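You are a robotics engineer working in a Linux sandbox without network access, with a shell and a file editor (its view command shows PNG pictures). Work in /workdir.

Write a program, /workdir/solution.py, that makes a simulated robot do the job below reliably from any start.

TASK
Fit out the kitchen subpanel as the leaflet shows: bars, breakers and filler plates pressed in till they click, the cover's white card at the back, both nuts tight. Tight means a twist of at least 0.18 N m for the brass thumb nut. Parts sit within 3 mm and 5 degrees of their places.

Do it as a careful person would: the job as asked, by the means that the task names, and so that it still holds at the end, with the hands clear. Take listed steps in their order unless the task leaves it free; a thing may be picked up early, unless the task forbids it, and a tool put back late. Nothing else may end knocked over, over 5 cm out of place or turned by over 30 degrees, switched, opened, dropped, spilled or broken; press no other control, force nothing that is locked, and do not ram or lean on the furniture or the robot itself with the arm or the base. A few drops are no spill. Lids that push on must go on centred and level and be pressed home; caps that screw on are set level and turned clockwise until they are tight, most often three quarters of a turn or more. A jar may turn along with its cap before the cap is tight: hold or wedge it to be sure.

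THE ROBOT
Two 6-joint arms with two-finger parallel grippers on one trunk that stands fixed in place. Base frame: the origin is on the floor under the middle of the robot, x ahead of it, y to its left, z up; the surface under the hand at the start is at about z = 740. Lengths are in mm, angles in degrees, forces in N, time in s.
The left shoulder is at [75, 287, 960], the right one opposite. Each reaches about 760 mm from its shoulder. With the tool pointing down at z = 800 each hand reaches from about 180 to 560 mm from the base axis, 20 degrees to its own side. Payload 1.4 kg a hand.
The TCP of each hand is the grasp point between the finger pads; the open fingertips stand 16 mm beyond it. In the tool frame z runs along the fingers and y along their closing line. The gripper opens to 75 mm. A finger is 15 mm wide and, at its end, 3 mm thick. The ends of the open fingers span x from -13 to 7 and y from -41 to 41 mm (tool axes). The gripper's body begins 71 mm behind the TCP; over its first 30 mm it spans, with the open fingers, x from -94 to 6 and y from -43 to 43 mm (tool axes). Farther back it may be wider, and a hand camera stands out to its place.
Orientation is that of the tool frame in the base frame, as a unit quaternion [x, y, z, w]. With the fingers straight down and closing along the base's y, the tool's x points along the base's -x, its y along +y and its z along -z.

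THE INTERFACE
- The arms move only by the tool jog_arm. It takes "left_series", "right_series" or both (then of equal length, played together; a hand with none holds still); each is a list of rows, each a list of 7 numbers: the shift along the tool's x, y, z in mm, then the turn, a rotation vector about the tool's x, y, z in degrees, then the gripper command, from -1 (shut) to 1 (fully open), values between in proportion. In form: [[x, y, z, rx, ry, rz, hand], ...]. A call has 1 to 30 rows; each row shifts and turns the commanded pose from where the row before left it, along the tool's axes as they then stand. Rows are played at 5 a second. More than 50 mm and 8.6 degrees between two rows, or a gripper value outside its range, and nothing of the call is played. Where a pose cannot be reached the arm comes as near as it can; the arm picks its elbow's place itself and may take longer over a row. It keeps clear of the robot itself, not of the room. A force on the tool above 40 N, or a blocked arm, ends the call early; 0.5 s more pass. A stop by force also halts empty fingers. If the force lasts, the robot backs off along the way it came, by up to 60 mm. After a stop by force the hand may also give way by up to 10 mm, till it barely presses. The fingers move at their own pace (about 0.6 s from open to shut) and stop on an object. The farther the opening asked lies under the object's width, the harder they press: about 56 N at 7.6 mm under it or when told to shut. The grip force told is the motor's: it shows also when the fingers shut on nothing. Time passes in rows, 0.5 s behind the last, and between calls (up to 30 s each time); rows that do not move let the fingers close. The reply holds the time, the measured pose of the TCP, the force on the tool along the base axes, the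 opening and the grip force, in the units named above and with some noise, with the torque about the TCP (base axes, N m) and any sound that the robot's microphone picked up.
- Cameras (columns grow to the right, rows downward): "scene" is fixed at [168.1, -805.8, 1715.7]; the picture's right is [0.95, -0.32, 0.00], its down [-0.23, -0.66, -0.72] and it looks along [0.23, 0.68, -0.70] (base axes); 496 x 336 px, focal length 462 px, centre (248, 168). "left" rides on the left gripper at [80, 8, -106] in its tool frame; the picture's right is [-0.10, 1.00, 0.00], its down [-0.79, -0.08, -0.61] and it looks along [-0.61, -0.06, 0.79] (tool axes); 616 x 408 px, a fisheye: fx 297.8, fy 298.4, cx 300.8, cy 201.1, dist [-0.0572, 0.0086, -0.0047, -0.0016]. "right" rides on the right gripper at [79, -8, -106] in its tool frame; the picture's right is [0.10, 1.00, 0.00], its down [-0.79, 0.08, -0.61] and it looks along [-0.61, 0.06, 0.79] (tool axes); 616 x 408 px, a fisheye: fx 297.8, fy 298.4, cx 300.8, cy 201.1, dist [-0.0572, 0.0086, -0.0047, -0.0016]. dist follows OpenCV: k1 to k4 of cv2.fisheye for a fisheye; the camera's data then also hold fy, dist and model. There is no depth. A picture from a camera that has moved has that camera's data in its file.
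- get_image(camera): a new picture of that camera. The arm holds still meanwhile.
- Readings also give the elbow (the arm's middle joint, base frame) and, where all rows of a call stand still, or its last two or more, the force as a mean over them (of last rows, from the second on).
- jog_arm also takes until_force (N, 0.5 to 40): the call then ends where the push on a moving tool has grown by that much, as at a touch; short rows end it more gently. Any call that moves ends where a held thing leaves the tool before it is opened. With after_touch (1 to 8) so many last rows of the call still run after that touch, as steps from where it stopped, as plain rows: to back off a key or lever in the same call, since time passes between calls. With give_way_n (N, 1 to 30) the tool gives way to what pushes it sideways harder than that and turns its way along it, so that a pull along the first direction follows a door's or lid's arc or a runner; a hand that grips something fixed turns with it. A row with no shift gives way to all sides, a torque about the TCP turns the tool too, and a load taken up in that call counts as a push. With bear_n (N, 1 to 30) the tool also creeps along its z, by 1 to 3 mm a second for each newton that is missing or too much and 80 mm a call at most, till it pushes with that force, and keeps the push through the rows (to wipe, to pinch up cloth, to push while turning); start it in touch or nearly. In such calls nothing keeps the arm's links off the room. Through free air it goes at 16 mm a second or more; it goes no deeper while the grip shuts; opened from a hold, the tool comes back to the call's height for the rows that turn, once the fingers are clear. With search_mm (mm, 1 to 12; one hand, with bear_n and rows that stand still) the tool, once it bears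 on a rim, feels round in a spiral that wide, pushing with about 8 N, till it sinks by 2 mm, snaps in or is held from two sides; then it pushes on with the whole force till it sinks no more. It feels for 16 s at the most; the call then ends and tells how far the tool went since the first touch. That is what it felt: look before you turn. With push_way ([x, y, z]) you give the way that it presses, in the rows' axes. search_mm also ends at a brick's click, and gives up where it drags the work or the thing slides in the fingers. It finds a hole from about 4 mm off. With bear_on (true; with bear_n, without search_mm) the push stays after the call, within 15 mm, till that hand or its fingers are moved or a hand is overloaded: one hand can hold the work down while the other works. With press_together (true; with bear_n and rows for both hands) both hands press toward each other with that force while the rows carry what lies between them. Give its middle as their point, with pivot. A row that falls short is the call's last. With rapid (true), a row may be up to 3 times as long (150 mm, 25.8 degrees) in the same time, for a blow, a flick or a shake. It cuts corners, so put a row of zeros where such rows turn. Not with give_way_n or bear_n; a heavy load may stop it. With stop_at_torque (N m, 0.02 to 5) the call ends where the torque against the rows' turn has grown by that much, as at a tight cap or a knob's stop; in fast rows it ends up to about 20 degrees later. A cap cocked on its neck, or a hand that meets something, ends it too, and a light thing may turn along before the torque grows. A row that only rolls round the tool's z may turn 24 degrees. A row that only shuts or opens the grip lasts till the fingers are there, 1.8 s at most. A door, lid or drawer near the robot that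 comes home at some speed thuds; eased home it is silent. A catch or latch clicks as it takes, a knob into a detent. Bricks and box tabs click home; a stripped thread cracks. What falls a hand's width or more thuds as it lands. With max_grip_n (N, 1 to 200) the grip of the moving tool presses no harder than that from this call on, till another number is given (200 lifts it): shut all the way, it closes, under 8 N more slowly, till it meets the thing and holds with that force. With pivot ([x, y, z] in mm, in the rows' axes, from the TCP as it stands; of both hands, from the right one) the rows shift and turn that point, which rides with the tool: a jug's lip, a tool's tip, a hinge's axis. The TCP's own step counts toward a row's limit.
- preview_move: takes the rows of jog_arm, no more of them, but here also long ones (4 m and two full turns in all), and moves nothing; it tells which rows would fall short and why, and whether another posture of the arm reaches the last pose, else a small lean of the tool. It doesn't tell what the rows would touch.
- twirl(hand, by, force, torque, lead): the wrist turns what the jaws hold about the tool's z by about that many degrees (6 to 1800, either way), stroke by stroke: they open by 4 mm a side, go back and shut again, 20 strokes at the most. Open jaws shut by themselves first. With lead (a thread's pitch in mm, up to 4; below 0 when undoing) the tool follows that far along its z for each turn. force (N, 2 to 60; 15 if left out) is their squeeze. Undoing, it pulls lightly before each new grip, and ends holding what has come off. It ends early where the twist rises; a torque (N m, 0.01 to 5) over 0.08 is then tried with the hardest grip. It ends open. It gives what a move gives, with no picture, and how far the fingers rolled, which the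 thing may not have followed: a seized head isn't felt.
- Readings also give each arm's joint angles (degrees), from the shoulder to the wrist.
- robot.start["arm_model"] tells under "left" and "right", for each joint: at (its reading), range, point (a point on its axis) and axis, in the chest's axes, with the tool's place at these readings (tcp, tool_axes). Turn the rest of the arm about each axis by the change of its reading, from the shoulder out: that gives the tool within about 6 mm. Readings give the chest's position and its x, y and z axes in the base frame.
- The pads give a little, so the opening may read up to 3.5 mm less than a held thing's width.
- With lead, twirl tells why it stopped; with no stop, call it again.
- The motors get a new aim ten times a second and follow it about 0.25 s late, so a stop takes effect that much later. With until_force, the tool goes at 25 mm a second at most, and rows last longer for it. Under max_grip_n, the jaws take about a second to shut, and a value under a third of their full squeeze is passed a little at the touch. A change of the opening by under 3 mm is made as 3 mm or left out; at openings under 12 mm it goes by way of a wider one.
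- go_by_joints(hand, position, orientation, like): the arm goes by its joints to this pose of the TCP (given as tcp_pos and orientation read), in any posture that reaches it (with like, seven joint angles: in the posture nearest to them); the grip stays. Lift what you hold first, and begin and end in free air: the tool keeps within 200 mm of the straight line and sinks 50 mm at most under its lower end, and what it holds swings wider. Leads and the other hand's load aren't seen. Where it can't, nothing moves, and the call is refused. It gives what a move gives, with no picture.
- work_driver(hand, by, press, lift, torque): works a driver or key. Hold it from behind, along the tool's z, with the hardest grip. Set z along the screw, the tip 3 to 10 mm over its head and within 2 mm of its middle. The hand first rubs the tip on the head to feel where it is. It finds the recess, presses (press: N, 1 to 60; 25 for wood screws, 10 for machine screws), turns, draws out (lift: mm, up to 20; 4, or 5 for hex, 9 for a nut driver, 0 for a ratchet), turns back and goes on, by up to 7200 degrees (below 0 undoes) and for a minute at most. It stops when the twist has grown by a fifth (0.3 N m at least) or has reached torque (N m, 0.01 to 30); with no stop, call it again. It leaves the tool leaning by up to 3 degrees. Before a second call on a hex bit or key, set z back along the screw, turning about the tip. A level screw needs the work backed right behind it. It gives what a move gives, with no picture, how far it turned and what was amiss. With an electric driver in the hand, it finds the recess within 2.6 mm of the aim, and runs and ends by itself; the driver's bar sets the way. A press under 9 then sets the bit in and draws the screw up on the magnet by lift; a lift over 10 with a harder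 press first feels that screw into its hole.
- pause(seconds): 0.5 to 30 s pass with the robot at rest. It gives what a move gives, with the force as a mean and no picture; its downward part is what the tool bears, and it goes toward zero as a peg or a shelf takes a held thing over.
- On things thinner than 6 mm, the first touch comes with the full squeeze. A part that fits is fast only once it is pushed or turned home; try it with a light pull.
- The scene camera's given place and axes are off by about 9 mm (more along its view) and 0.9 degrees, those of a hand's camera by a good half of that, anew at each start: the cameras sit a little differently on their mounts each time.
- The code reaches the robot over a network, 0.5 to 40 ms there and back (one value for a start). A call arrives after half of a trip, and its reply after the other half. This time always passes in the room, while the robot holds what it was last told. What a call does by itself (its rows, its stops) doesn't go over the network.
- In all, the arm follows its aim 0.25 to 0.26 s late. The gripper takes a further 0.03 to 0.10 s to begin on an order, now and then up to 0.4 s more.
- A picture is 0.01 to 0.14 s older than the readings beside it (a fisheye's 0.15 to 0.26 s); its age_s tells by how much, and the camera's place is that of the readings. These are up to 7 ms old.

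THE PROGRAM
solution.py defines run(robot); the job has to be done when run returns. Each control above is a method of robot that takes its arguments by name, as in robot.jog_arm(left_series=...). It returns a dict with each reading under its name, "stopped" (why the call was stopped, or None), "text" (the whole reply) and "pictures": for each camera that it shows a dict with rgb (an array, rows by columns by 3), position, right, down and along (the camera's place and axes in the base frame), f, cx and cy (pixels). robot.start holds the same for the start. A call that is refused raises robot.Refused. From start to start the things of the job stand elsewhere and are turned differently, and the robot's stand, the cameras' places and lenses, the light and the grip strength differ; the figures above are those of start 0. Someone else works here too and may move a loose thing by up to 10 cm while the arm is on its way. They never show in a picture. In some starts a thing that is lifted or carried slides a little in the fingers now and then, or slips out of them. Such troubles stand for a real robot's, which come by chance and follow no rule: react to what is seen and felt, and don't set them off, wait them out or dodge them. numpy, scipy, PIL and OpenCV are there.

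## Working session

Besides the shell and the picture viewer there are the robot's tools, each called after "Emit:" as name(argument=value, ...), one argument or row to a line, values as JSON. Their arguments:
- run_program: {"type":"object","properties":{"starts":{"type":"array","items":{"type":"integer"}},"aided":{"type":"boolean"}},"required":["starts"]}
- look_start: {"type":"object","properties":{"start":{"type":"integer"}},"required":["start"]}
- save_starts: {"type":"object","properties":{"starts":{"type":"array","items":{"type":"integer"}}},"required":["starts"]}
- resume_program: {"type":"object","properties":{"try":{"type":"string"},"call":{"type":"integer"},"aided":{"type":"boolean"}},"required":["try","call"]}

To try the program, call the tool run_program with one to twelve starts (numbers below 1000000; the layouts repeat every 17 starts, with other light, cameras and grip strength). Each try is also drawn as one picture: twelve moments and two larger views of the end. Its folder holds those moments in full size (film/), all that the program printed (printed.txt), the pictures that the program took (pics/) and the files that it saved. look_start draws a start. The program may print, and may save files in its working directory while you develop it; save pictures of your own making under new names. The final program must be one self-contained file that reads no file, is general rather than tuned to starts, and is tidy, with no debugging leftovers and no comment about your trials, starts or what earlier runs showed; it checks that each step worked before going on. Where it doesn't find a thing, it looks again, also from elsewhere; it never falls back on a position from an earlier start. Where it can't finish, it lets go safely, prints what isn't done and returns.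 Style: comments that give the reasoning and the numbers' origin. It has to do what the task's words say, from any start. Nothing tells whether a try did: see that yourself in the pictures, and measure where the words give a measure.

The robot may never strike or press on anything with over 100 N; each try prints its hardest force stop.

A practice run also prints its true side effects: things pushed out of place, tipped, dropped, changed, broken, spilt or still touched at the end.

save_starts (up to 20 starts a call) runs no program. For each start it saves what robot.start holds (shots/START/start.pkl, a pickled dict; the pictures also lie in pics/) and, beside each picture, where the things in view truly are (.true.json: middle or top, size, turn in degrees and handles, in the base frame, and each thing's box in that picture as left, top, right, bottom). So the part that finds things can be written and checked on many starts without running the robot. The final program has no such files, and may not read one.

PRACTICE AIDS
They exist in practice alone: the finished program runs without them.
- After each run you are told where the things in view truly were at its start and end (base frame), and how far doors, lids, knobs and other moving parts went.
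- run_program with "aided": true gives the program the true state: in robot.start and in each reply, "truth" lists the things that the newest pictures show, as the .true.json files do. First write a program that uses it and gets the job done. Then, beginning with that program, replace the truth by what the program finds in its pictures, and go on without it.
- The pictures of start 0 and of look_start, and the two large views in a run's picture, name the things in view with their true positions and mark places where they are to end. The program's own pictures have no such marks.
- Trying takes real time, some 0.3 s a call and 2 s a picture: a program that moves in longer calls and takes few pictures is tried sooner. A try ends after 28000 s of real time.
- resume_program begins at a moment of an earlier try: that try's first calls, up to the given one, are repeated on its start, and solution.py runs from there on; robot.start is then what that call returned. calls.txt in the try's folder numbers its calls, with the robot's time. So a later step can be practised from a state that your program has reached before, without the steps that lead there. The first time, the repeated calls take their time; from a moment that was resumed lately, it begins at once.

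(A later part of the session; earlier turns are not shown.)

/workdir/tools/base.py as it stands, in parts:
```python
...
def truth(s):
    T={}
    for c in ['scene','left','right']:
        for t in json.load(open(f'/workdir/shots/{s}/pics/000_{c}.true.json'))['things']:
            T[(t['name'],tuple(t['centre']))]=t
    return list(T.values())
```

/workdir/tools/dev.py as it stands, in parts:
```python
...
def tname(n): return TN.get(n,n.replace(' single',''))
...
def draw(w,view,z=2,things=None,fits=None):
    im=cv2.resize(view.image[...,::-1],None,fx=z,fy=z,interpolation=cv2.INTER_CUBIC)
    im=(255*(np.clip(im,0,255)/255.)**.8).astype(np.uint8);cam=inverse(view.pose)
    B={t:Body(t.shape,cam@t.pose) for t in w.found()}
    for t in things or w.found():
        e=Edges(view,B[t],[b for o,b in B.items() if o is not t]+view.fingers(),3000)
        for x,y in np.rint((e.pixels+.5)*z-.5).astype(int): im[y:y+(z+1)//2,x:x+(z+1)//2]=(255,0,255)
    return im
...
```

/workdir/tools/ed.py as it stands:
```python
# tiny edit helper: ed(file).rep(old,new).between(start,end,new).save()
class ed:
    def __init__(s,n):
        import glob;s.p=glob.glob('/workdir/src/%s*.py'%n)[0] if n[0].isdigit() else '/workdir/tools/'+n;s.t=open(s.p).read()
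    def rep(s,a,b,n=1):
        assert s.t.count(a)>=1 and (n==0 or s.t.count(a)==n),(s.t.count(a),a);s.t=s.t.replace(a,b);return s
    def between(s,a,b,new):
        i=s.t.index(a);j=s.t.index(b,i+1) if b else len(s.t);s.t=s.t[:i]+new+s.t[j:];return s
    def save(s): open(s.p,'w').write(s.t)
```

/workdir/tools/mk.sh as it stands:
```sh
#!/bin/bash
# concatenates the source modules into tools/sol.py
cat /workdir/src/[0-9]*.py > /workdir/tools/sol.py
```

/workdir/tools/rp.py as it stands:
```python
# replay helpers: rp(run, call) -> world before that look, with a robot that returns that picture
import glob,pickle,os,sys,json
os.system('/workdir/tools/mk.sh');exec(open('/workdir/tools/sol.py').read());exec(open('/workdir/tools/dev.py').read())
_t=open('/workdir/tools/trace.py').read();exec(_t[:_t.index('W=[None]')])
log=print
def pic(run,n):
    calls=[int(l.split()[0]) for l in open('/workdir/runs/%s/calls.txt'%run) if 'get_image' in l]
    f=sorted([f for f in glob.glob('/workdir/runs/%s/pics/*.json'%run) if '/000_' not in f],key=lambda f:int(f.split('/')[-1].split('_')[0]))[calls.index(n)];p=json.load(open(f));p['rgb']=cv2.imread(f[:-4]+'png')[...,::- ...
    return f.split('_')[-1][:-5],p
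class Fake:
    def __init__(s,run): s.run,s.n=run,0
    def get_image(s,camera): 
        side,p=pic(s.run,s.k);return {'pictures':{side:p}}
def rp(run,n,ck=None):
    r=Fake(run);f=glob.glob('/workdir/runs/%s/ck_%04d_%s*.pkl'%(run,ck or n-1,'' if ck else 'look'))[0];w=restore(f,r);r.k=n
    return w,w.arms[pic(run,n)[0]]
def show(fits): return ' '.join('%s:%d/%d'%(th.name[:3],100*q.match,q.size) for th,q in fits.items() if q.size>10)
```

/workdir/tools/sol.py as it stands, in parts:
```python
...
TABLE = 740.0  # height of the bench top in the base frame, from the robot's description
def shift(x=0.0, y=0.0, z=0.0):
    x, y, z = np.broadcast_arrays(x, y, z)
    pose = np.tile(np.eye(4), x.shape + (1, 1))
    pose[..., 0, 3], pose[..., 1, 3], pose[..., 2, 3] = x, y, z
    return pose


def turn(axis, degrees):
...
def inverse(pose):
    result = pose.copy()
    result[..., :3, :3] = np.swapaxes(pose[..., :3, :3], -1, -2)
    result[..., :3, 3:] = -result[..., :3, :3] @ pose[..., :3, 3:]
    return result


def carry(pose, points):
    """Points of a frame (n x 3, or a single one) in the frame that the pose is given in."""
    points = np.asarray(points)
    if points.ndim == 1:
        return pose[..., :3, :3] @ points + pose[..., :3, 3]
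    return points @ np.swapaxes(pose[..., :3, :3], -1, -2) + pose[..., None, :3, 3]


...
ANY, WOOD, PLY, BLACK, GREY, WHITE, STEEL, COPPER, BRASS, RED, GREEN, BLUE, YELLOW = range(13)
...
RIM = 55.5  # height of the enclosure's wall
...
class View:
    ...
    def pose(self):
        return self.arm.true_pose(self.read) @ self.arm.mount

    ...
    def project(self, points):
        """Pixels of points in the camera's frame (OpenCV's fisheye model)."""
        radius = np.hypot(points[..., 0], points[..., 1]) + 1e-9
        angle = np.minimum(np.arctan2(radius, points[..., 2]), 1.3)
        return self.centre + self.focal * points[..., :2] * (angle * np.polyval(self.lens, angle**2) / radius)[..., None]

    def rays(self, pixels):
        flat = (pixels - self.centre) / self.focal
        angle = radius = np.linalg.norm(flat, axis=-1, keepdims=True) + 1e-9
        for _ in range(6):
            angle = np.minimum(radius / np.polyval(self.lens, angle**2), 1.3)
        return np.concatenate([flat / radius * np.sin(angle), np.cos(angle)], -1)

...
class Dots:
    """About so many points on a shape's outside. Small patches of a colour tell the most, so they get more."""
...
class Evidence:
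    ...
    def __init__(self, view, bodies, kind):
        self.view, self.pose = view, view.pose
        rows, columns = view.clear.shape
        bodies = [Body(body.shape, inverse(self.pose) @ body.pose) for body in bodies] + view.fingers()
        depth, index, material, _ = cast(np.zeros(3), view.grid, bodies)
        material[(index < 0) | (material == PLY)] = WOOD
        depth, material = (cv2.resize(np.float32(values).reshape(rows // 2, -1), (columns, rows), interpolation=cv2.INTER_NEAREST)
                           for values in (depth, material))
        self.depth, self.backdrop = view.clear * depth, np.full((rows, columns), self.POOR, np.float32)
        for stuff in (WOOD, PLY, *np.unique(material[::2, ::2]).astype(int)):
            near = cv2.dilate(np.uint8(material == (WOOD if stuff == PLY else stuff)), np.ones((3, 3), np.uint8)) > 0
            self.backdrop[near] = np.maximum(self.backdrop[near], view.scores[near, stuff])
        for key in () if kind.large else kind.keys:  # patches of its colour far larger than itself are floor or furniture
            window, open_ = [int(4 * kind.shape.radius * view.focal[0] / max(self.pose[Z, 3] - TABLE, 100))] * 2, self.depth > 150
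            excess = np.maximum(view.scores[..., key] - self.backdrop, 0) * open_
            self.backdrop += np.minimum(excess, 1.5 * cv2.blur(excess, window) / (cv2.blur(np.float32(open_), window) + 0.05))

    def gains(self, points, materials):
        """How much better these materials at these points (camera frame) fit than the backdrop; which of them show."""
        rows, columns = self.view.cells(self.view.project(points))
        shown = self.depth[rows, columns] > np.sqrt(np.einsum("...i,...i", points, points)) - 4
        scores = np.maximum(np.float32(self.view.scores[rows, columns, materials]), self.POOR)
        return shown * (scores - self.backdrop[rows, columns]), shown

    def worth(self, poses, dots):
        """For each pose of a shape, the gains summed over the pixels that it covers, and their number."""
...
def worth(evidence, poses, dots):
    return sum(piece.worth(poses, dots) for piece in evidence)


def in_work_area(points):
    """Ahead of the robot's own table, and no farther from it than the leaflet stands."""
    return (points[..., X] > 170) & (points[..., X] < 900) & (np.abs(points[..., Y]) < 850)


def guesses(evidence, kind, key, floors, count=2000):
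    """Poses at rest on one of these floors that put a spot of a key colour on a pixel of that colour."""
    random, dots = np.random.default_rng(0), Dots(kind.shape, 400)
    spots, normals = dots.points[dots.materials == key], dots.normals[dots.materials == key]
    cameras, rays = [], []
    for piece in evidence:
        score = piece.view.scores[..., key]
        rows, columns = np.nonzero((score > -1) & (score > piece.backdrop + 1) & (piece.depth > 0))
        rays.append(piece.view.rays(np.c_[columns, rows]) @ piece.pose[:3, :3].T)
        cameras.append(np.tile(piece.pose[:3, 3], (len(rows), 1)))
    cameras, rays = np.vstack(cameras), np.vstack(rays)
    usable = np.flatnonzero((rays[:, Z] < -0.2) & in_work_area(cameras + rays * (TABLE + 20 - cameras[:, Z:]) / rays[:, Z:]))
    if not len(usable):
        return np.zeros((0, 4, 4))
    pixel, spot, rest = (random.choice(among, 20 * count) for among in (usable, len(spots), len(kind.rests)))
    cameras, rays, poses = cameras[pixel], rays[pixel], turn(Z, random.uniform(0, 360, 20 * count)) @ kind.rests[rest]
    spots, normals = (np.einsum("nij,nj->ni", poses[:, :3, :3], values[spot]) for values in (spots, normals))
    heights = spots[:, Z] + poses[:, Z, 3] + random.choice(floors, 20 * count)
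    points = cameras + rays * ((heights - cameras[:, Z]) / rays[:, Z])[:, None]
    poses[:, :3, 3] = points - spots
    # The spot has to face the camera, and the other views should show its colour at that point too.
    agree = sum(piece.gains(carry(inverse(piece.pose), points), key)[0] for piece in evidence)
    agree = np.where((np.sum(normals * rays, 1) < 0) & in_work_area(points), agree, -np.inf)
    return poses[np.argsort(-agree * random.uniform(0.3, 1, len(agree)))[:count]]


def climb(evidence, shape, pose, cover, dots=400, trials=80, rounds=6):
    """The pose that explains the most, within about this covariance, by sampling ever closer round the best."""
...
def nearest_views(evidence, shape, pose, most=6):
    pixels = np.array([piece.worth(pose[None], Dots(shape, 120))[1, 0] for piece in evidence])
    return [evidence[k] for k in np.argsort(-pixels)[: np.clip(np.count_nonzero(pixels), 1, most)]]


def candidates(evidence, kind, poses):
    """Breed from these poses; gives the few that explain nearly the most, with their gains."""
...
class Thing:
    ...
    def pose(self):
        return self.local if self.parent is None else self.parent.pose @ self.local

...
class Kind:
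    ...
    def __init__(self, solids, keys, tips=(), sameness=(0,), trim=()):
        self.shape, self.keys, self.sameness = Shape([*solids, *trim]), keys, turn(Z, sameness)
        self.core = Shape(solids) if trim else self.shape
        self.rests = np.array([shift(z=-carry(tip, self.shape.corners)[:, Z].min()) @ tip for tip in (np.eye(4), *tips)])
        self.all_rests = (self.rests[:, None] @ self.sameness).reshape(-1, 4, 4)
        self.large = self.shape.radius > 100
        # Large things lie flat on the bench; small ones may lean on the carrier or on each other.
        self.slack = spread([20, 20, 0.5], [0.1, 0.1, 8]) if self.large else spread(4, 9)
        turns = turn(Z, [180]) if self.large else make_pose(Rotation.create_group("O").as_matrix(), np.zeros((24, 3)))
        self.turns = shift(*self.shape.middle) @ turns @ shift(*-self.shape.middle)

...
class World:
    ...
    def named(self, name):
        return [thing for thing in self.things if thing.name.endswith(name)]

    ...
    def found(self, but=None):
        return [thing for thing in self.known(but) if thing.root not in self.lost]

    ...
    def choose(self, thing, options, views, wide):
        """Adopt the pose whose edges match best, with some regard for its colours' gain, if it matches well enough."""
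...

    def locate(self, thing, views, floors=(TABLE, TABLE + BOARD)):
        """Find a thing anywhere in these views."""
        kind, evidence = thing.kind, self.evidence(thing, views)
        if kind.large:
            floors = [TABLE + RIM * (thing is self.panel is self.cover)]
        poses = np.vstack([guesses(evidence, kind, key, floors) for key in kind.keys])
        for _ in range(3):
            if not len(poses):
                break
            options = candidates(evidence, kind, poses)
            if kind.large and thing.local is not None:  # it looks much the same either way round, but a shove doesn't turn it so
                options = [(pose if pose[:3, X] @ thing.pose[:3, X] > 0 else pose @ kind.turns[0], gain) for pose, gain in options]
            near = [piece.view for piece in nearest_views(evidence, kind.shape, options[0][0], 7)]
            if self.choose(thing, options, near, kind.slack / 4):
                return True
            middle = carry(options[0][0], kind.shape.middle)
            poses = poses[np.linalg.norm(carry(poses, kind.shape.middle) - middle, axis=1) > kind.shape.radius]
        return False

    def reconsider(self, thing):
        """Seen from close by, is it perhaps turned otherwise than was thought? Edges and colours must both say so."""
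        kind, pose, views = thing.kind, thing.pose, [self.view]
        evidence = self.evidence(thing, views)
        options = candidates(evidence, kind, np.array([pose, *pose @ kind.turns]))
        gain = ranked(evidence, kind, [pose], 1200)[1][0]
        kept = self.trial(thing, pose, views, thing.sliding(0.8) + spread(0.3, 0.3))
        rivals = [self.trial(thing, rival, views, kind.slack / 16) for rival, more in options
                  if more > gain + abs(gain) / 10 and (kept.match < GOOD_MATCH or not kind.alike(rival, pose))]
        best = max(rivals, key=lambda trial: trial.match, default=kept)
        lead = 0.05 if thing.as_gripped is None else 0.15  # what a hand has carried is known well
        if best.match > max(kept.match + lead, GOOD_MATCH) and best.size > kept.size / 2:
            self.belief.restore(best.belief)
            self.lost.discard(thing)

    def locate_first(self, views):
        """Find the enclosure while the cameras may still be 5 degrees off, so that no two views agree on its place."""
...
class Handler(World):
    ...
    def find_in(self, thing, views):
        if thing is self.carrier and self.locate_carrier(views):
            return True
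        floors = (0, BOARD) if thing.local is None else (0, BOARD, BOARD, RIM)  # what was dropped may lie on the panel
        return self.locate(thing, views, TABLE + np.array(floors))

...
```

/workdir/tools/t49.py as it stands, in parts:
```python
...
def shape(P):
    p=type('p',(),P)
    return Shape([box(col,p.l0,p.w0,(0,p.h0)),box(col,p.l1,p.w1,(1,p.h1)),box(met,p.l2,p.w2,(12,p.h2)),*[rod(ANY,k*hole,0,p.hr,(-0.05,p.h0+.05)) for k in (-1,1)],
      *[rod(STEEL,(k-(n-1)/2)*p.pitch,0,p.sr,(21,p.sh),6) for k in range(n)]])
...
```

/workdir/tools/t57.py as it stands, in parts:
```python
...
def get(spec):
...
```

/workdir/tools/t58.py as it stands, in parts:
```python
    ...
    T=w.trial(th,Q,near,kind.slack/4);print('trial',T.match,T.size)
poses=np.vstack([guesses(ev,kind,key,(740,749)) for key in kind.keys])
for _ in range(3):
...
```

```bash
cd /workdir/tools; python3 - <<'E'
from ed import ed
ed('45').rep('''def guesses(evidence, kind, key, floors, count=2000):
    """Poses at rest on one of these floors that put a spot of a key colour on a pixel of that colour."""''','''def guesses(evidence, kind, key, floors, within=in_work_area, count=2000):
    """Poses at rest on one of these floors, within an area, that put a spot of a key colour on a pixel of that colour."""''').rep(
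"(rays[:, Z] < -0.2) & in_work_area(cameras","(rays[:, Z] < -0.2) & within(cameras").rep(
"(np.sum(normals * rays, 1) < 0) & in_work_area(points)","(np.sum(normals * rays, 1) < 0) & within(points)").save()
ed('70').between("    def locate(self, thing, views","    def reconsider",'''    def near_things(self, points):
        """Which points are within 80 mm of something that has been found, and so on the bench."""
        boxes = [(carry(inverse(thing.pose), points) - thing.shape.middle, thing.shape.high - thing.shape.middle) for thing in self.found()]
        return np.any([(np.abs(inside) < half + 80).all(1) for inside, half in boxes], 0) & in_work_area(points)

    def locate(self, thing, views, floors):
        """Find a thing anywhere in these views; else among the others, since the floor may outshine it with its own colour."""
        kind, evidence = thing.kind, self.evidence(thing, views)
        if kind.large:
            floors = [TABLE + RIM * (thing is self.panel is self.cover)]
        for area in [in_work_area] if kind.large else [in_work_area, self.near_things]:
            poses, tries = np.vstack([guesses(evidence, kind, key, floors, area) for key in kind.keys]), 3
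            while len(poses) and tries:
                options = candidates(evidence, kind, poses)
                if kind.large and thing.local is not None:  # it looks much the same either way round, but a shove doesn't turn it so
                    options = [(pose if pose[:3, X] @ thing.pose[:3, X] > 0 else pose @ kind.turns[0], gain) for pose, gain in options]
                near = [piece.view for piece in nearest_views(evidence, kind.shape, options[0][0], 7)]
                if self.choose(thing, options, near, kind.slack / 4):
                    return True
                apart = np.linalg.norm(carry(poses, kind.shape.middle) - carry(options[0][0], kind.shape.middle), axis=1)
                poses, tries = poses[apart > kind.shape.radius], tries - 1
        return False

''').save()
E
grep -n "self.locate(\|\.locate(" ../src/*.py *.py | head; ./mk.sh; time python3 t57.py 030_start30 029_start13 2>&1 | tail
```

```text
../src/85_handle.py:90:        return self.locate(thing, views, TABLE + np.array(floors))
sol.py:1836:        return self.locate(thing, views, TABLE + np.array(floors))
t12.py:14:        ok=w.locate_first(V) if th is w.enclosure else w.locate_carrier(V) if th is w.carrier else w.locate(th,V)
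t15.py:8:    for t in w.things[1:9]: w.locate(t,V)
t40.py:11:    ok=w.locate_first(V) if th is w.enclosure else w.locate_carrier(V) if th is w.carrier else w.locate(th,V)
030_start30 92s  | cover [-8.  2.  0.] tilt 0/0 | neutral bar LOST | filler [ 84. 121.   3.] tilt 7/0
029_start13 84s  | neutral bar [ 8.  3. -8.] tilt 6/0 | filler [3. 1. 4.] tilt 162/0
real	1m42.775s
user	2m55.700s
sys	0m0.542s
```

```bash
cd /workdir/tools; sed -i 's/guesses(ev,kind,key,(740,749))/guesses(ev,kind,key,(740,749),w.near_things)/' t58.py; time python3 t58.py 030_start30 2>&1 | tail -30
```

```text
[580.0, -18.0, 761.0] -90.0 0 [15.   5.1  0. ]
true [773.6] [840.4] [1.3 0.5 0.1 6.7 2.8 0.9]
trial 0.5411171161384161 442.35
trial 0.531777545311501 435.95
[607.1 -16.8 749.7] -87.09893900859245 99.34170073536269 1473.7281 0.4168923306328146 375.28000000000003

[900.3 160.1 747.9] 138.1796776206959 106.38146156976478 222.70903 0.31517650825629623 149.65
[869.4 158.5 764.9] 125.0276295503876 100.85011968618834 196.62404 0.20892354815712516 83.65
[897.2 148.2 750.1] 165.10918378673435 92.5453449071411 191.55473 0.24724674337727692 128.03

[833.  157.8 764.2] 167.55766284993805 81.42272062431552 142.72069 0.36694620451056326 77.54000000000002
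[841.8 172.  774.4] -48.19217704403415 68.67097813827468 123.50675 0.2934805278741654 83.9

0.4412168142824301 110.28999999999999
0.615606862703778 117.72
0.7003739174581977 78.92999999999999
0.17887044710508837 75.80000000000001
0.3715429144126485 20.060000000000002
0.759739459957109 21.03
real	0m41.012s
user	1m8.787s
sys	0m0.374s
```

```bash
cd /workdir; grep -n "near_things" src/*.py | head -3
```

```text
src/70_world.py:215:    def near_things(self, points):
src/70_world.py:225:        for area in [in_work_area] if kind.large else [in_work_area, self.near_things]:
```

View /workdir/v/a.png

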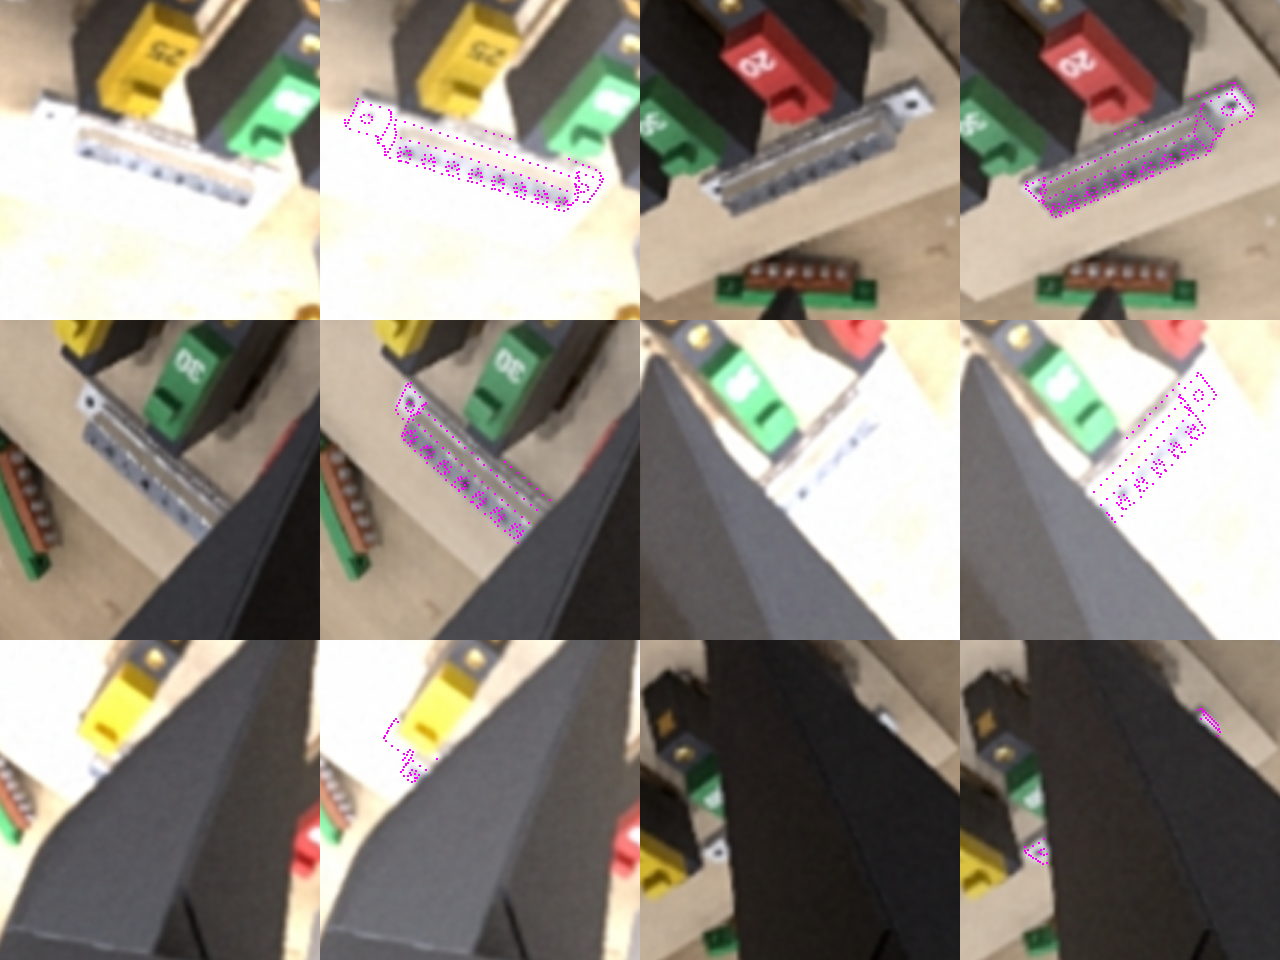

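```bash
cd /workdir; cat src/40_vision.py | sed -n 1,125p; sed -n 1,40p src/20_shapes.py
```

```text
# ---------------------------------------------------------------------------------------------
# Pictures
# ---------------------------------------------------------------------------------------------

# A colour is told by ln(red / green), ln(blue / green) and ln(brightness), less the bench top's,
# which takes out the camera's tint and exposure. These are the materials' means, measured so.
COLOURS = np.array([
    [0, 0, 0], [0, 0, -0.05], [-0.04, 0.06, 0.05], [-0.05, 0.17, -1.1], [-0.11, 0.23, -0.28], [-0.09, 0.19, 0.17],
    [-0.06, 0.16, -0.25], [0.4, -0.15, -0.65], [0.12, -0.38, -0.38], [0.75, 0.12, -0.72], [-0.55, -0.23, -0.76],
    [-0.4, 0.66, -0.55], [0.06, -0.9, -0.38],
])
IN_SHADE = np.array([{WHITE: GREY, GREY: BLACK, STEEL: BLACK}.get(stuff, stuff) for stuff in range(len(COLOURS))])
BENCH_COLOUR = np.array([0.13, -0.24, 5.0])  # its usual value, where the estimate starts
GRIPPER_OUTLINE = np.array([(110, 285), (500, 285), (500, 350), (450, 408), (160, 408), (110, 350)])  # in pixels


def colour_features(image):
    logs = np.log(image + 8)
    return np.dstack([logs[..., 0] - logs[..., 1], logs[..., 2] - logs[..., 1], logs.mean(-1)])


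def material_scores(features):
    """Per pixel and material, the log likelihood less that of the likeliest material."""
    scores = np.zeros(features.shape[:2] + (len(COLOURS),), np.float32)
    warm = np.array([0.035, -0.05, -0.2])  # shade is lit by the wood, so it is darker and warmer
    for material in range(WOOD, len(COLOURS)):
        pale = np.append(COLOURS[material, :2] - COLOURS[GREY, :2], 0) * 0.2  # gloss and print wash a colour out
        cover = np.diag([0.03, 0.03, 0.3]) ** 2 + np.outer(warm, warm) + np.outer(pale, pale)
        whiten = np.linalg.inv(np.linalg.cholesky(cover))
        off = cv2.transform(features, np.c_[whiten, -whiten @ COLOURS[material]].astype(np.float32))
        squares = cv2.transform(off * off, np.ones((1, 3), np.float32))
        scores[..., material] = np.log(np.linalg.det(whiten)) - 5 * np.log1p(squares / 7)  # Student's t
    scores[..., 1:] -= scores[..., 1:].max(-1, keepdims=True)
    scores[..., STEEL] = np.maximum(scores[..., STEEL], scores[..., [WHITE, WOOD]].max(-1) - 1)  # it glints, or mirrors the bench
    return np.maximum(scores, -6).astype(np.float16)


class View:
    """One picture of a hand camera, with what the arm read when it was taken."""

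    def __init__(self, picture, arm):
        self.arm, self.opening = arm, arm.opening
        axes = Rotation.from_matrix(np.array([picture["right"], picture["down"], picture["along"]]).T).as_matrix()
        self.read = make_pose(axes, picture["position"]) @ inverse(arm.given_mount)
        self.angles = joint_angles(arm.base, self.read)
        self.focal, self.centre = np.float32([[picture["f"], picture["fy"]], [picture["cx"], picture["cy"]]])
        self.lens = np.float32([*picture["dist"][::-1], 1])
        self.image = cv2.GaussianBlur(picture["rgb"].astype(np.float32), (0, 0), 0.6)
        rows, columns = np.indices(self.image.shape[:2])
        clear = (np.hypot(columns - self.centre[0], rows - self.centre[1]) < 290).astype(np.uint8)  # the image circle
        cv2.fillPoly(clear, [GRIPPER_OUTLINE.astype(np.int32)], 0)
        self.clear = cv2.erode(clear, np.ones((7, 7), np.uint8), borderValue=0) > 0
        features = colour_features(self.image)
        arm.learn_bench_colour(features[self.clear][::7])
        self.scores = material_scores(features - arm.bench_colour.astype(np.float32))

    @property
    def pose(self):
        return self.arm.true_pose(self.read) @ self.arm.mount

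    def grid(self):
        """Rays through every other pixel."""
        rows, columns = self.clear.shape
        return np.float32(self.rays(np.mgrid[0.5:columns:2, 0.5:rows:2].T.reshape(-1, 2)))

    def fingers(self):
        """The fingers in the camera's frame."""
        return [Body(shape, inverse(self.arm.mount) @ pose) for shape, pose in finger_poses(self.opening)]

    def project(self, points):
        """Pixels of points in the camera's frame (OpenCV's fisheye model)."""
        radius = np.hypot(points[..., 0], points[..., 1]) + 1e-9
        angle = np.minimum(np.arctan2(radius, points[..., 2]), 1.3)
        return self.centre + self.focal * points[..., :2] * (angle * np.polyval(self.lens, angle**2) / radius)[..., None]

    def rays(self, pixels):
        flat = (pixels - self.centre) / self.focal
        angle = radius = np.linalg.norm(flat, axis=-1, keepdims=True) + 1e-9
        for _ in range(6):
            angle = np.minimum(radius / np.polyval(self.lens, angle**2), 1.3)
        return np.concatenate([flat / radius * np.sin(angle), np.cos(angle)], -1)

    def cells(self, pixels):
        """Row and column indices of pixels, kept inside the picture."""
        cells = np.clip(np.rint(pixels).astype(int), 0, np.array(self.clear.shape[::-1]) - 1)
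        return cells[..., 1], cells[..., 0]


class Edges:
    """The points on a body's edges that a view should show, with the materials on either side.

    The body and the others, which hide it or lie behind it, are given in the camera's frame.
    """

    def __init__(self, view, body, others, most=400):
        shape, rotation = body.shape, body.pose[:3, :3]
        points = carry(body.pose, shape.points)
        facing = np.einsum("nki,ni->nk", shape.normals @ rotation.T, points) < 0
        smooth = facing.all(1) & (np.einsum("ni,ni->n", *shape.normals.transpose(1, 0, 2)) > 0.6)
        pixels = view.project(points)
        chosen = np.flatnonzero(facing.any(1) & ~smooth & view.clear[view.cells(pixels)])
        chosen = np.random.default_rng(0).permutation(chosen)[: 2 * most]
        points, pixels, depth = points[chosen], pixels[chosen], np.linalg.norm(points[chosen], axis=1)
        run = view.project(points + shape.tangents[chosen] @ rotation.T) - pixels
        across = unit(run[:, ::-1] * (-1, 1))
        # Rays just beside the edge tell whether it shows; those 2 px off, whether another edge blurs it.
        beside = view.rays(pixels + np.array([-2.2, -0.4, 0.4, 2.2])[:, None, None] * across)
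        hit, index, material, normal = (
            values.reshape(4, len(chosen), *values.shape[1:])
            for values in cast(np.zeros(3), beside.reshape(-1, 3), [body, *others])
        )
        alike = (material[1:] == material[:-1]) & (index[1:] == index[:-1])
        alike &= (np.sum(normal[1:] * normal[:-1], -1) > 0.6) | (index[1:] < 0)
        shown = ((index[1:3] == 0) & (np.abs(hit[1:3] - depth) < 4)).any(0) & (hit[1:3].min(0) > depth - 4)
        shown &= ~alike[1] | (np.abs(hit[1] - hit[2]) > 5)
        shown &= np.linalg.norm(run, axis=1) * depth / view.focal[0] > 0.3  # not seen end on
        self.view, self.samples, self.pixels, self.across = view, chosen[shown], pixels[shown], across[shown]
        self.materials, self.depth, points = material[1:3, shown], depth[shown], points[shown]
        self.trust = np.where((alike[0] & alike[2])[shown], 1.0, 0.35)
        self.trust *= np.where(self.materials[0] == self.materials[1], 0.4, 1.0)  # told by shading alone
        self.line = np.unique(shape.ends[self.samples] @ (10000, 1), return_inverse=True)[1]
        # Pixels across the edge for each mm of shift and radian of turn round the body's middle.
        self.pull = np.stack([((view.project(points + 0.01 * axis) - self.pixels) * self.across).sum(1)
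                              for axis in rotation.T], 1) / 0.01
# ---------------------------------------------------------------------------------------------
# Shapes: unions of convex solids, used for drawing expected edges and for clearance checks
# ---------------------------------------------------------------------------------------------

ANY, WOOD, PLY, BLACK, GREY, WHITE, STEEL, COPPER, BRASS, RED, GREEN, BLUE, YELLOW = range(13)


def box(material, *spans):
    """A box from three spans; a single number a stands for -a to a."""
    spans = [(-span, span) if np.isscalar(span) else span for span in spans]
    return material, np.array(list(itertools.product(*spans)), float)


def rod(material, x, y, radius, heights, sides=8):
    angles = (np.arange(sides) + 0.5) * 2 * np.pi / sides
    radius = radius * 2 / (1 + np.cos(np.pi / sides))  # so that the polygon's mean radius is the circle's
    return material, np.array([(x + radius * np.cos(a), y + radius * np.sin(a), z) for z in heights for a in angles])


class Shape:
    """Solids' face planes, and points every few mm along those of their edges that lie on the outside."""

    def __init__(self, solids, pitch=2.0):
        self.solids = [corners for _, corners in solids]
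        self.corners = np.vstack(self.solids)
        self.materials = np.array([material for material, _ in solids])
        planes, samples, first, self.faces = [], [], 0, []
        for material, corners in solids:
            hull = ConvexHull(corners)
            self.faces += [(material, corners[three], plane[:3]) for three, plane in zip(hull.simplices, hull.equations)]
            planes.append(np.unique(np.round(hull.equations, 5) + 0.0, axis=0))
            for face, corner in itertools.product(range(len(hull.simplices)), range(3)):
                other = hull.neighbors[face, corner]
                normals = hull.equations[[face, other], :3]
                if other > face and normals[0] @ normals[1] < 0.9999:
                    a, b = np.delete(hull.simplices[face], corner)
                    length = np.linalg.norm(corners[a] - corners[b])
                    count = max(1, int(length / (pitch if length < 80 else 2 * pitch)))
                    samples += [(first + a, first + b, (k + 0.5) / count, *normals.ravel()) for k in range(count)]
            first += len(corners)
```

```bash
cd /workdir/tools; python3 - <<'E'
from ed import ed
ed('45').between("        for key in () if kind.large else kind.keys:","    def gains(",'''        # Patches of its colour that are far larger than itself are floor or furniture, and those too broad for it are glare.
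        scale, open_ = view.focal[0] / (130 if view.arm.held else max(self.pose[Z, 3] - TABLE, 100)), self.depth > 150
        window, block = [int(4 * kind.shape.radius * scale)] * 2, np.ones([int(1.3 * kind.girth * scale) | 1] * 2, np.uint8)
        for key in () if kind.large else kind.keys:
            excess = np.maximum(view.scores[..., key] - self.backdrop, 0) * open_
            large = cv2.blur(excess, window) / (cv2.blur(np.float32(open_), window) + 0.05)
            broad = cv2.dilate(cv2.erode(cv2.blur(excess, (5, 5)), block), block, iterations=2)
            self.backdrop += np.minimum(excess, 1.5 * np.maximum(large, broad))

''').save()
ed('70').rep('''        self.large = self.shape.radius > 100
''','''        self.large, self.girth = self.shape.radius > 100, np.hypot(*np.sort(self.shape.high - self.shape.low)[:2])
''').save()
E
./mk.sh; time python3 t58.py 030_start30 2>&1 | tail -30
```

```text
[580.0, -18.0, 761.0] -90.0 0 [15.   5.1  0. ]
true [768.9] [832.1] [1.3 0.5 0.1 6.7 2.8 0.9]
trial 0.5411171161384161 442.35
trial 0.531777545311501 435.95
[603.  -10.5 754.7] -84.4215711802007 119.14103963623552 1573.0054 0.4448175292432878 329.98999999999995

[512.4 838.7 769.5] -152.10352590674705 16.959160267607558 444.39383 0.37823401058423567 205.46000000000004
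[516.  846.3 768.3] 172.41016950385873 6.537075943512889 407.61234 0.3512519423824259 211.02999999999997
[508.5 832.8 762.3] -159.98095269861466 96.11308830207359 401.6331 0.4555061793489149 139.89000000000001

[874.  185.1 749.4] 132.39348052700342 85.09663379099435 173.57916 0.39095067354254226 71.05000000000001

0.4412168142824301 110.28999999999999
0.615606862703778 117.72
0.7003739174581977 78.92999999999999
0.17887044710508837 75.80000000000001
0.3715429144126485 20.060000000000002
0.759739459957109 21.03
real	0m41.004s
user	1m8.388s
sys	0m0.463s
```

```bash
cd /workdir/tools; cat > t61.py <<'E'
exec(open('t57.py').read().split("if __name__")[0])
spec=sys.argv[1];k,w,V=get(spec);w.locate_first(V)
for th in w.things:
    if th.name=='neutral bar': break
    if th in w.lost: w.find_in(th,V)
print([t.name for t in w.lost])
tr=truth(k);g=w.named('green breaker')[0];off=(g.middle-[t for t in tr if tname(t['name'])==g.name][0]['centre'])*(1,1,0)
t=[t for t in tr if tname(t['name'])==th.name][0]
P=shift(*(t['centre']+off)[:2],749)@turn(Z,t['yaw']+2)
ev=w.evidence(th,V);kind=th.kind
P2=climb(nearest_views(ev,kind.shape,P),kind.shape,P,kind.slack/4)
poses=np.vstack([guesses(ev,kind,key,(740,749),w.near_things) for key in kind.keys])
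Q=candidates(ev,kind,poses)[0][0]
ims=[]
for e in nearest_views(ev,kind.shape,P,6):
    v=e.view;print(v.arm.side,v.arm.bench_colour,e.worth(np.array([P2,Q]),Dots(kind.shape,1200)).round().T.tolist())
    c=v.project(carry(inverse(v.pose),carry(P,kind.shape.middle))).astype(int)
    g=lambda k:cv2.resize(cv2.applyColorMap(np.uint8(np.clip((np.maximum(np.float32(v.scores[...,k]),-3.5)-e.backdrop)*36+128,0,255)),cv2.COLORMAP_JET),None,fx=3,fy=3,interpolation=0)
    th.local=Q;w.lost.discard(th)
    for im in (draw(w,v,3,[th]),g(WHITE),g(STEEL)):
        im=cv2.copyMakeBorder(im,200,200,200,200,0);ims.append(im[3*c[1]+200-130:3*c[1]+200+130,3*c[0]+200-130:3*c[0]+200+130])
cv2.imwrite('../v/a.png',np.vstack([np.hstack(ims[i:i+6]) for i in range(0,18,6)]))
E
python3 t61.py 030_start30
```

```text
['nut', 'nut', 'neutral bar', 'filler', 'filler', 'ground bar']
right [ 0.1 -0.2  5.3] [[-131.0, 1323.0], [270.0, 1177.0]]
left [ 0.1 -0.2  5. ] [[832.0, 1183.0], [732.0, 1096.0]]
left [ 0.1 -0.2  5. ] [[465.0, 983.0], [585.0, 872.0]]
right [ 0.1 -0.2  5.3] [[-309.0, 831.0], [111.0, 824.0]]
right [ 0.1 -0.2  5.3] [[-66.0, 144.0], [4.0, 96.0]]
left [ 0.1 -0.2  5. ] [[36.0, 88.0], [-12.0, 83.0]]
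```

View /workdir/v/a.png

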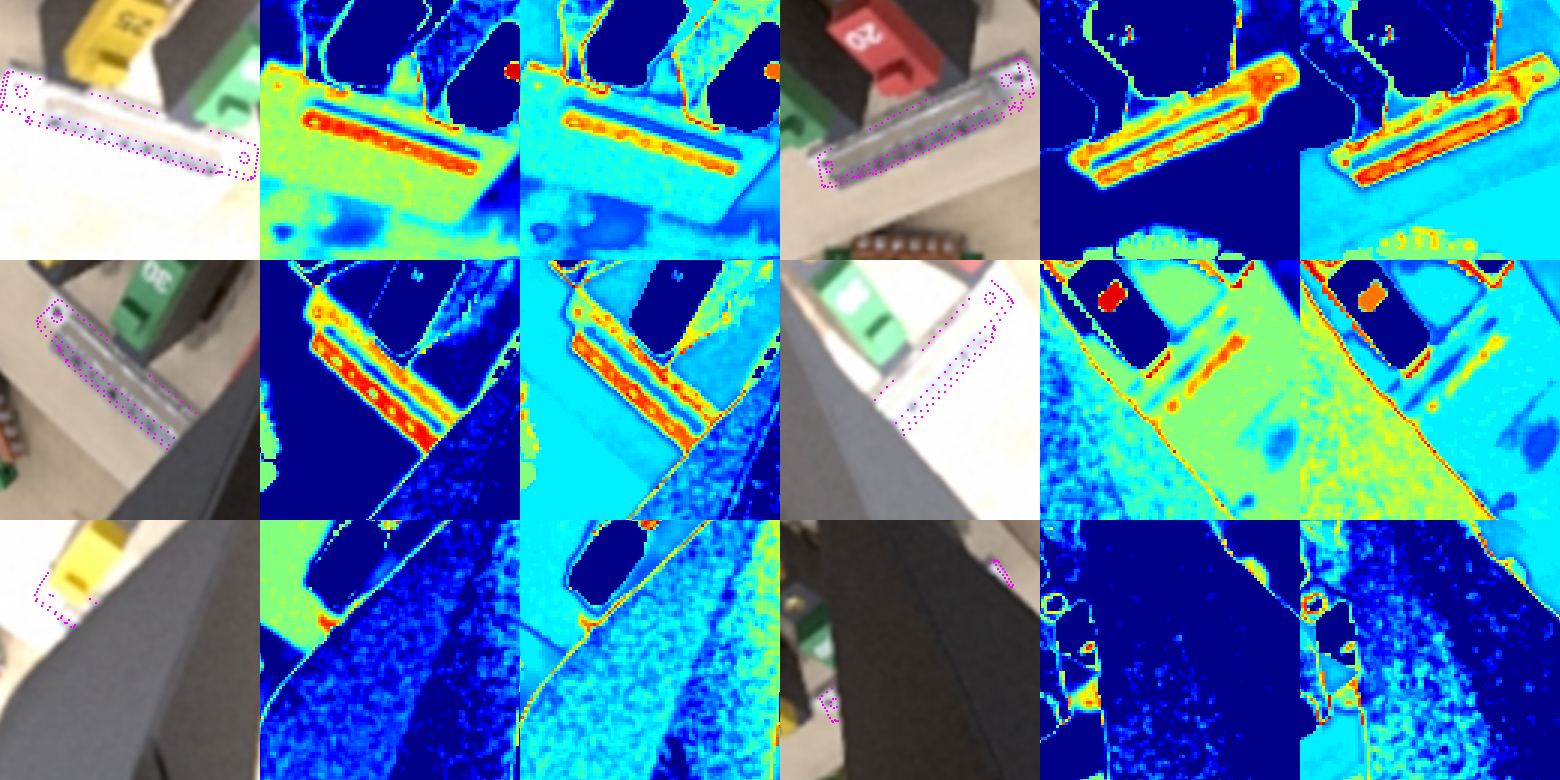

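```bash
cd /workdir/tools; python3 - <<'E'
from ed import ed
ed('45').between("        # Patches of its colour that are far larger","    def gains(",'''        for key in () if kind.large else kind.keys:  # patches of its colour far larger than itself are floor or furniture
            window, open_ = [int(4 * kind.shape.radius * view.focal[0] / max(self.pose[Z, 3] - TABLE, 100))] * 2, self.depth > 150
            excess = np.maximum(view.scores[..., key] - self.backdrop, 0) * open_
            self.backdrop += np.minimum(excess, 1.5 * cv2.blur(excess, window) / (cv2.blur(np.float32(open_), window) + 0.05))

''').save()
ed('70').rep('''        self.large, self.girth = self.shape.radius > 100, np.hypot(*np.sort(self.shape.high - self.shape.low)[:2])
''','''        self.large = self.shape.radius > 100
''').save()
ed('40').rep("scores[..., [WHITE, WOOD]].max(-1) - 1)","scores[..., [WHITE, WOOD, PLY]].max(-1) - 0.25)").save()
E
./mk.sh; (python3 t58.py 030_start30 > /tmp/a.txt 2>&1 &  python3 t58.py 029_start13 > /tmp/b.txt 2>&1; wait); head -20 /tmp/a.txt; head -20 /tmp/b.txt; sed -n 125,226p ../src/40_vision.py | grep -n "scores\|STEEL"
```

```text
[580.0, -18.0, 761.0] -90.0 0 [14.5  4.6  0. ]
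true [2403.] [2576.2] [0.8 0.1 0.3 3.2 2.2 0.7]
trial 0.5442339247002702 391.15
trial 0.5664320915173902 429.49
[594.8 -16.9 763.8] 94.17996222309085 11.17837947495127 2608.442 0.5368172855646864 397.26000000000005

[769.2 394.6 761.6] 68.0495401502456 79.03882367979895 834.19 0.3184912348653795 250.31000000000003

[616.  -47.5 743.2] -83.66639256592553 23.05590978360945 1406.8738 0.2875858891782557 248.27000000000004
[617.8 -52.7 742.3] -91.09729845781851 22.8612543401309 1271.6268 0.21896459290950707 186.37000000000003

0.4882854532711993 107.67999999999999
0.7207604119728758 125.87
0.7415787872286761 82.63999999999999
0.441743596438183 78.72
0.2762256620325006 24.75
0.7435577105229934 21.060000000000002
[580.0, -18.0, 761.0] -90.0 0 [16.  -0.1  0. ]
true [1976.7] [2374.] [ 0.2  1.7 -0.1  4.7 -0.2 -2.4]
trial 0.6893078558371628 466.29
trial 0.691409151671036 459.24999999999994
[601.7 -16.2 757.6] 88.69641166911467 5.681460759382389 2643.923 0.6378165499816464 388.41

[776.7 389.2 764.5] -112.41777735628649 91.30792443111218 975.81586 0.2702069210506007 259.45
[770.4 363.6 761.9] -66.35544193398853 96.30189310513133 867.4006 0.3765132267233801 220.95
[772.9 396.8 762.1] 85.47439714846948 19.477941125539388 854.51434 0.3013755341120732 228.54
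[771.1 200.4 777. ] -93.38000440261168 9.305518740606061 854.3277 0.2709881559328435 376.04999999999995

[ 510.5 -122.9  739.2] 8.356595846296349 9.772318606658871 1339.2909 0.21592339387687431 298.03000000000003

0.6474379408113407 125.42000000000002
0.7164498441737305 130.1
0.8066149116466241 100.75999999999999
0.7461136204624137 76.44999999999999
0.37199528182218483 15.91
0.7311815696528366 27.53
19:            return sum(np.float32(self.view.scores[(*cells, stuff[:, None])]) for cells, stuff in zip(sides, materials))
```

```bash
cd /workdir/tools; cat rp.py | head -30; export OMP_NUM_THREADS=1 OPENBLAS_NUM_THREADS=1; (nohup python3 t57.py 0 1 2 3 4 5 6 7 8 030_start30 030_start31 030_start17 029_start9 029_start12 029_start14 > /tmp/r1.txt 2>&1 &) ; (nohup python3 t57.py 9 10 11 12 13 14 15 16 030_start20 030_start23 030_start25 029_start13 029_start15 029_start16 > /tmp/r2.txt 2>&1 &) ; sleep 5; grep -n "def joint_room" -A8 ../src/10_geometry.py; grep -n "JOINT_LOW\|JOINT_HIGH" ../src/10_geometry.py
```

```text
# replay helpers: rp(run, call) -> world before that look, with a robot that returns that picture
import glob,pickle,os,sys,json
os.system('/workdir/tools/mk.sh');exec(open('/workdir/tools/sol.py').read());exec(open('/workdir/tools/dev.py').read())
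_t=open('/workdir/tools/trace.py').read();exec(_t[:_t.index('W=[None]')])
log=print
def pic(run,n):
    calls=[int(l.split()[0]) for l in open('/workdir/runs/%s/calls.txt'%run) if 'get_image' in l]
    f=sorted([f for f in glob.glob('/workdir/runs/%s/pics/*.json'%run) if '/000_' not in f],key=lambda f:int(f.split('/')[-1].split('_')[0]))[calls.index(n)];p=json.load(open(f));p['rgb']=cv2.imread(f[:-4]+'png')[...,::-1].copy()
    return f.split('_')[-1][:-5],p
class Fake:
    def __init__(s,run): s.run,s.n=run,0
    def get_image(s,camera): 
        side,p=pic(s.run,s.k);return {'pictures':{side:p}}
def rp(run,n,ck=None):
    r=Fake(run);f=glob.glob('/workdir/runs/%s/ck_%04d_%s*.pkl'%(run,ck or n-1,'' if ck else 'look'))[0];w=restore(f,r);r.k=n
    return w,w.arms[pic(run,n)[0]]
def show(fits): return ' '.join('%s:%d/%d'%(th.name[:3],100*q.match,q.size) for th,q in fits.items() if q.size>10)
144:def joint_room(angles):
145-    """Degrees left to the nearest joint limit. The elbow's count a third: nearly stretched, it gains little reach by them."""
146-    return np.minimum((angles - JOINT_LOW) / (1, 1, 3, 1, 1, 1), JOINT_HIGH - angles).min(-1)
147-
148-
149-def within_reach(base, tool):
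150-    """The pose itself if the arm reaches it, else one nearby that it does (511 mm is the span at the elbow's limit)."""
151-    return tool_pose(base, np.clip(joint_angles(base, tool, 511), JOINT_LOW, JOINT_HIGH))
152-
110:JOINT_LOW = np.array([-140, -88, -60, -178, -88, -118])
111:JOINT_HIGH = np.array([140, 118, 85, -2, 88, 118])
146:    return np.minimum((angles - JOINT_LOW) / (1, 1, 3, 1, 1, 1), JOINT_HIGH - angles).min(-1)
151:    return tool_pose(base, np.clip(joint_angles(base, tool, 511), JOINT_LOW, JOINT_HIGH))
```

```bash
cd /workdir; sed -n 75,153p src/10_geometry.py; grep -n "SETBACK\|PULLED\|stroke " runs/030_start17/log.txt | head -20; grep -n "PULLED" -B8 runs/030_start30/log.txt | cut -c1-200 | head -40
```

```text
    """Poses on the straight way to the end, no farther apart than that."""
    count = int(max(np.divide(gap(start, end), (mm, degrees)))) + 1
    return list(start @ nudge(np.outer(np.arange(1, count + 1) / count, step_of(inverse(start) @ end))))


def twist_map(pose, about):
    """6 x 6 matrix that takes a small step in a frame's own axes to the same step round a base point."""
    rotation = pose[:3, :3]
    return np.block([[rotation, np.cross(pose[:3, 3] - about, rotation.T).T], [np.zeros((3, 3)), rotation]])


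def spread(mm, degrees):
    """Covariance of a step with these standard deviations (one number or one for each axis)."""
    return np.diag(np.r_[np.broadcast_to(mm, 3), np.radians(np.broadcast_to(degrees, 3))] ** 2)


def unit(vectors):
    return vectors / (np.linalg.norm(vectors, axis=-1, keepdims=True) + 1e-12)


def heading(vector):
    return np.degrees(np.arctan2(vector[..., 1], vector[..., 0]))


DOWN = turn(Y, 180)  # the tool pointing straight down and closing along the base's y

# ---------------------------------------------------------------------------------------------
# The arms' geometry, as robot.start["arm_model"] gives it (its third joint never moves)
# ---------------------------------------------------------------------------------------------

SIDES = {"left": 1, "right": -1}
JOINT_AXES = (Z, Y, Y, Y, X, Z)
LINKS = shift(*np.array([[0, 0, 0], [20, 0, 0], [0, 0, 264], [245, 0, 60], [0, 0, -74], [0, 0, 0]], float).T)
FLANGE = shift(-44, 0, -166.3) @ DOWN
# The arm is straight at an elbow angle of -76, but from about -58 on it sways and misreads its force.
JOINT_LOW = np.array([-140, -88, -60, -178, -88, -118])
JOINT_HIGH = np.array([140, 118, 85, -2, 88, 118])


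def arm_base(side):
    return shift(60, 300 * SIDES[side], 960)


def joint_frames(base, angles):
    frames = []
    for link, axis, angle in zip(LINKS, JOINT_AXES, np.moveaxis(angles, -1, 0)):
        base = base @ link @ turn(axis, angle)
        frames.append(base)
    return frames


def tool_pose(base, angles):
    return joint_frames(base, angles)[-1] @ FLANGE


def joint_angles(base, tool, longest=np.inf):
    """Inverse kinematics with the elbow up; a pose out of reach gets a stretched elbow, or one of the longest span."""
    wrist = inverse(base) @ tool @ inverse(FLANGE)
    swing = heading(wrist[..., :3, 3])
    wrist = turn(Z, -swing) @ wrist
    pitch = np.arctan2(wrist[..., 0, 2], wrist[..., 2, 2])
    out, up = wrist[..., 0, 3] - 20 + 74 * np.sin(pitch), wrist[..., 2, 3] + 74 * np.cos(pitch)
    upper, fore, span = 264, np.hypot(245, 60), np.minimum(np.hypot(out, up), longest)
    shoulder = np.arctan2(out, up) - np.arccos(np.clip((upper**2 + span**2 - fore**2) / (2 * upper * span), -1, 1))
    elbow = np.arctan2(245, -60) - np.arccos(np.clip((upper**2 + fore**2 - span**2) / (2 * upper * fore), -1, 1))
    lean, roll = -np.arcsin(np.clip(wrist[..., 1, 2], -1, 1)), np.arctan2(wrist[..., 1, 0], wrist[..., 1, 1])
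    return np.stack([swing, *np.degrees([shoulder, elbow, pitch - shoulder - elbow, lean, roll])], -1)


def joint_room(angles):
    """Degrees left to the nearest joint limit. The elbow's count a third: nearly stretched, it gains little reach by them."""
    return np.minimum((angles - JOINT_LOW) / (1, 1, 3, 1, 1, 1), JOINT_HIGH - angles).min(-1)


def within_reach(base, tool):
    """The pose itself if the arm reaches it, else one nearby that it does (511 mm is the span at the elbow's limit)."""
    return tool_pose(base, np.clip(joint_angles(base, tool, 511), JOINT_LOW, JOINT_HIGH))


25: SETBACK [37 t98 c70] the nut isn't where it was
72: SETBACK [104 t200 c91] the hand didn't get down
81: SETBACK [115 t219 c95] stopped in row 2 (left hand): the force on the tool passed its limit at 40 N (the readings are from after the stop); the commanded pose is now the measured one
363: SETBACK [555 t854 c198] the nut isn't where it was
399:  stroke left 28 tilt20 z23.0
470: SETBACK [776 t1231 c245] it doesn't go home
495:  stroke left 20 tilt20 z19.7
508: SETBACK [847 t1330 c260] stopped in row 2 (left hand): the force on the tool passed its limit at 40 N (the readings are from after the stop); the commanded pose is now the measured one
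509:  stroke left 21 tilt40 z20.8
593: SETBACK [1016 t1645 c285] the hand didn't get down
57-    down [-0.7  1.4 -2.5 -0.2  0.3  0.2] [-1.  1.  4.]
58-    look 140 l d2.0/0.4 enc:74/223 fil:19/33 
59-  lies nut [461.  29. 757.] yaw-54 tilt0 [-0.2  3.9  0.6 -0.1  0.2 -2.2]
60-FETCH [140 t289 c89] nut [461.  29. 757.] yaw-54 tilt0
61-    look 142 l d1.1/0.1 enc:78/271 fil:49/55 
62-    look 144 l d1.0/0.2 enc:80/278 fil:32/35 
63-    down [-0.4 -0.7  0.4 -0.  -0.  -0.1] [-0.  0.  0.]
64-    look 151 l d1.4/0.3 enc:78/241 fil:48/54 fil:47/15 
65:PULLED [152 t306 c91] [ 0.2 -0.4  0.5 -0.1 -0.1 -0.2]
66-    look 154 l d0.8/0.1 enc:77/256 
67-    look 156 l d0.6/0.1 enc:78/278 fil:34/33 
68-    down [ 0.8  1.   0.5 -0.3  0.3 -0. ] [-0.  0.  0.]
69-    look 163 l d0.9/0.2 enc:78/252 fil:47/54 fil:46/16 
70:PULLED [164 t321 c93] [-0.   0.   0.1 -0.  -0.  -0. ]
```

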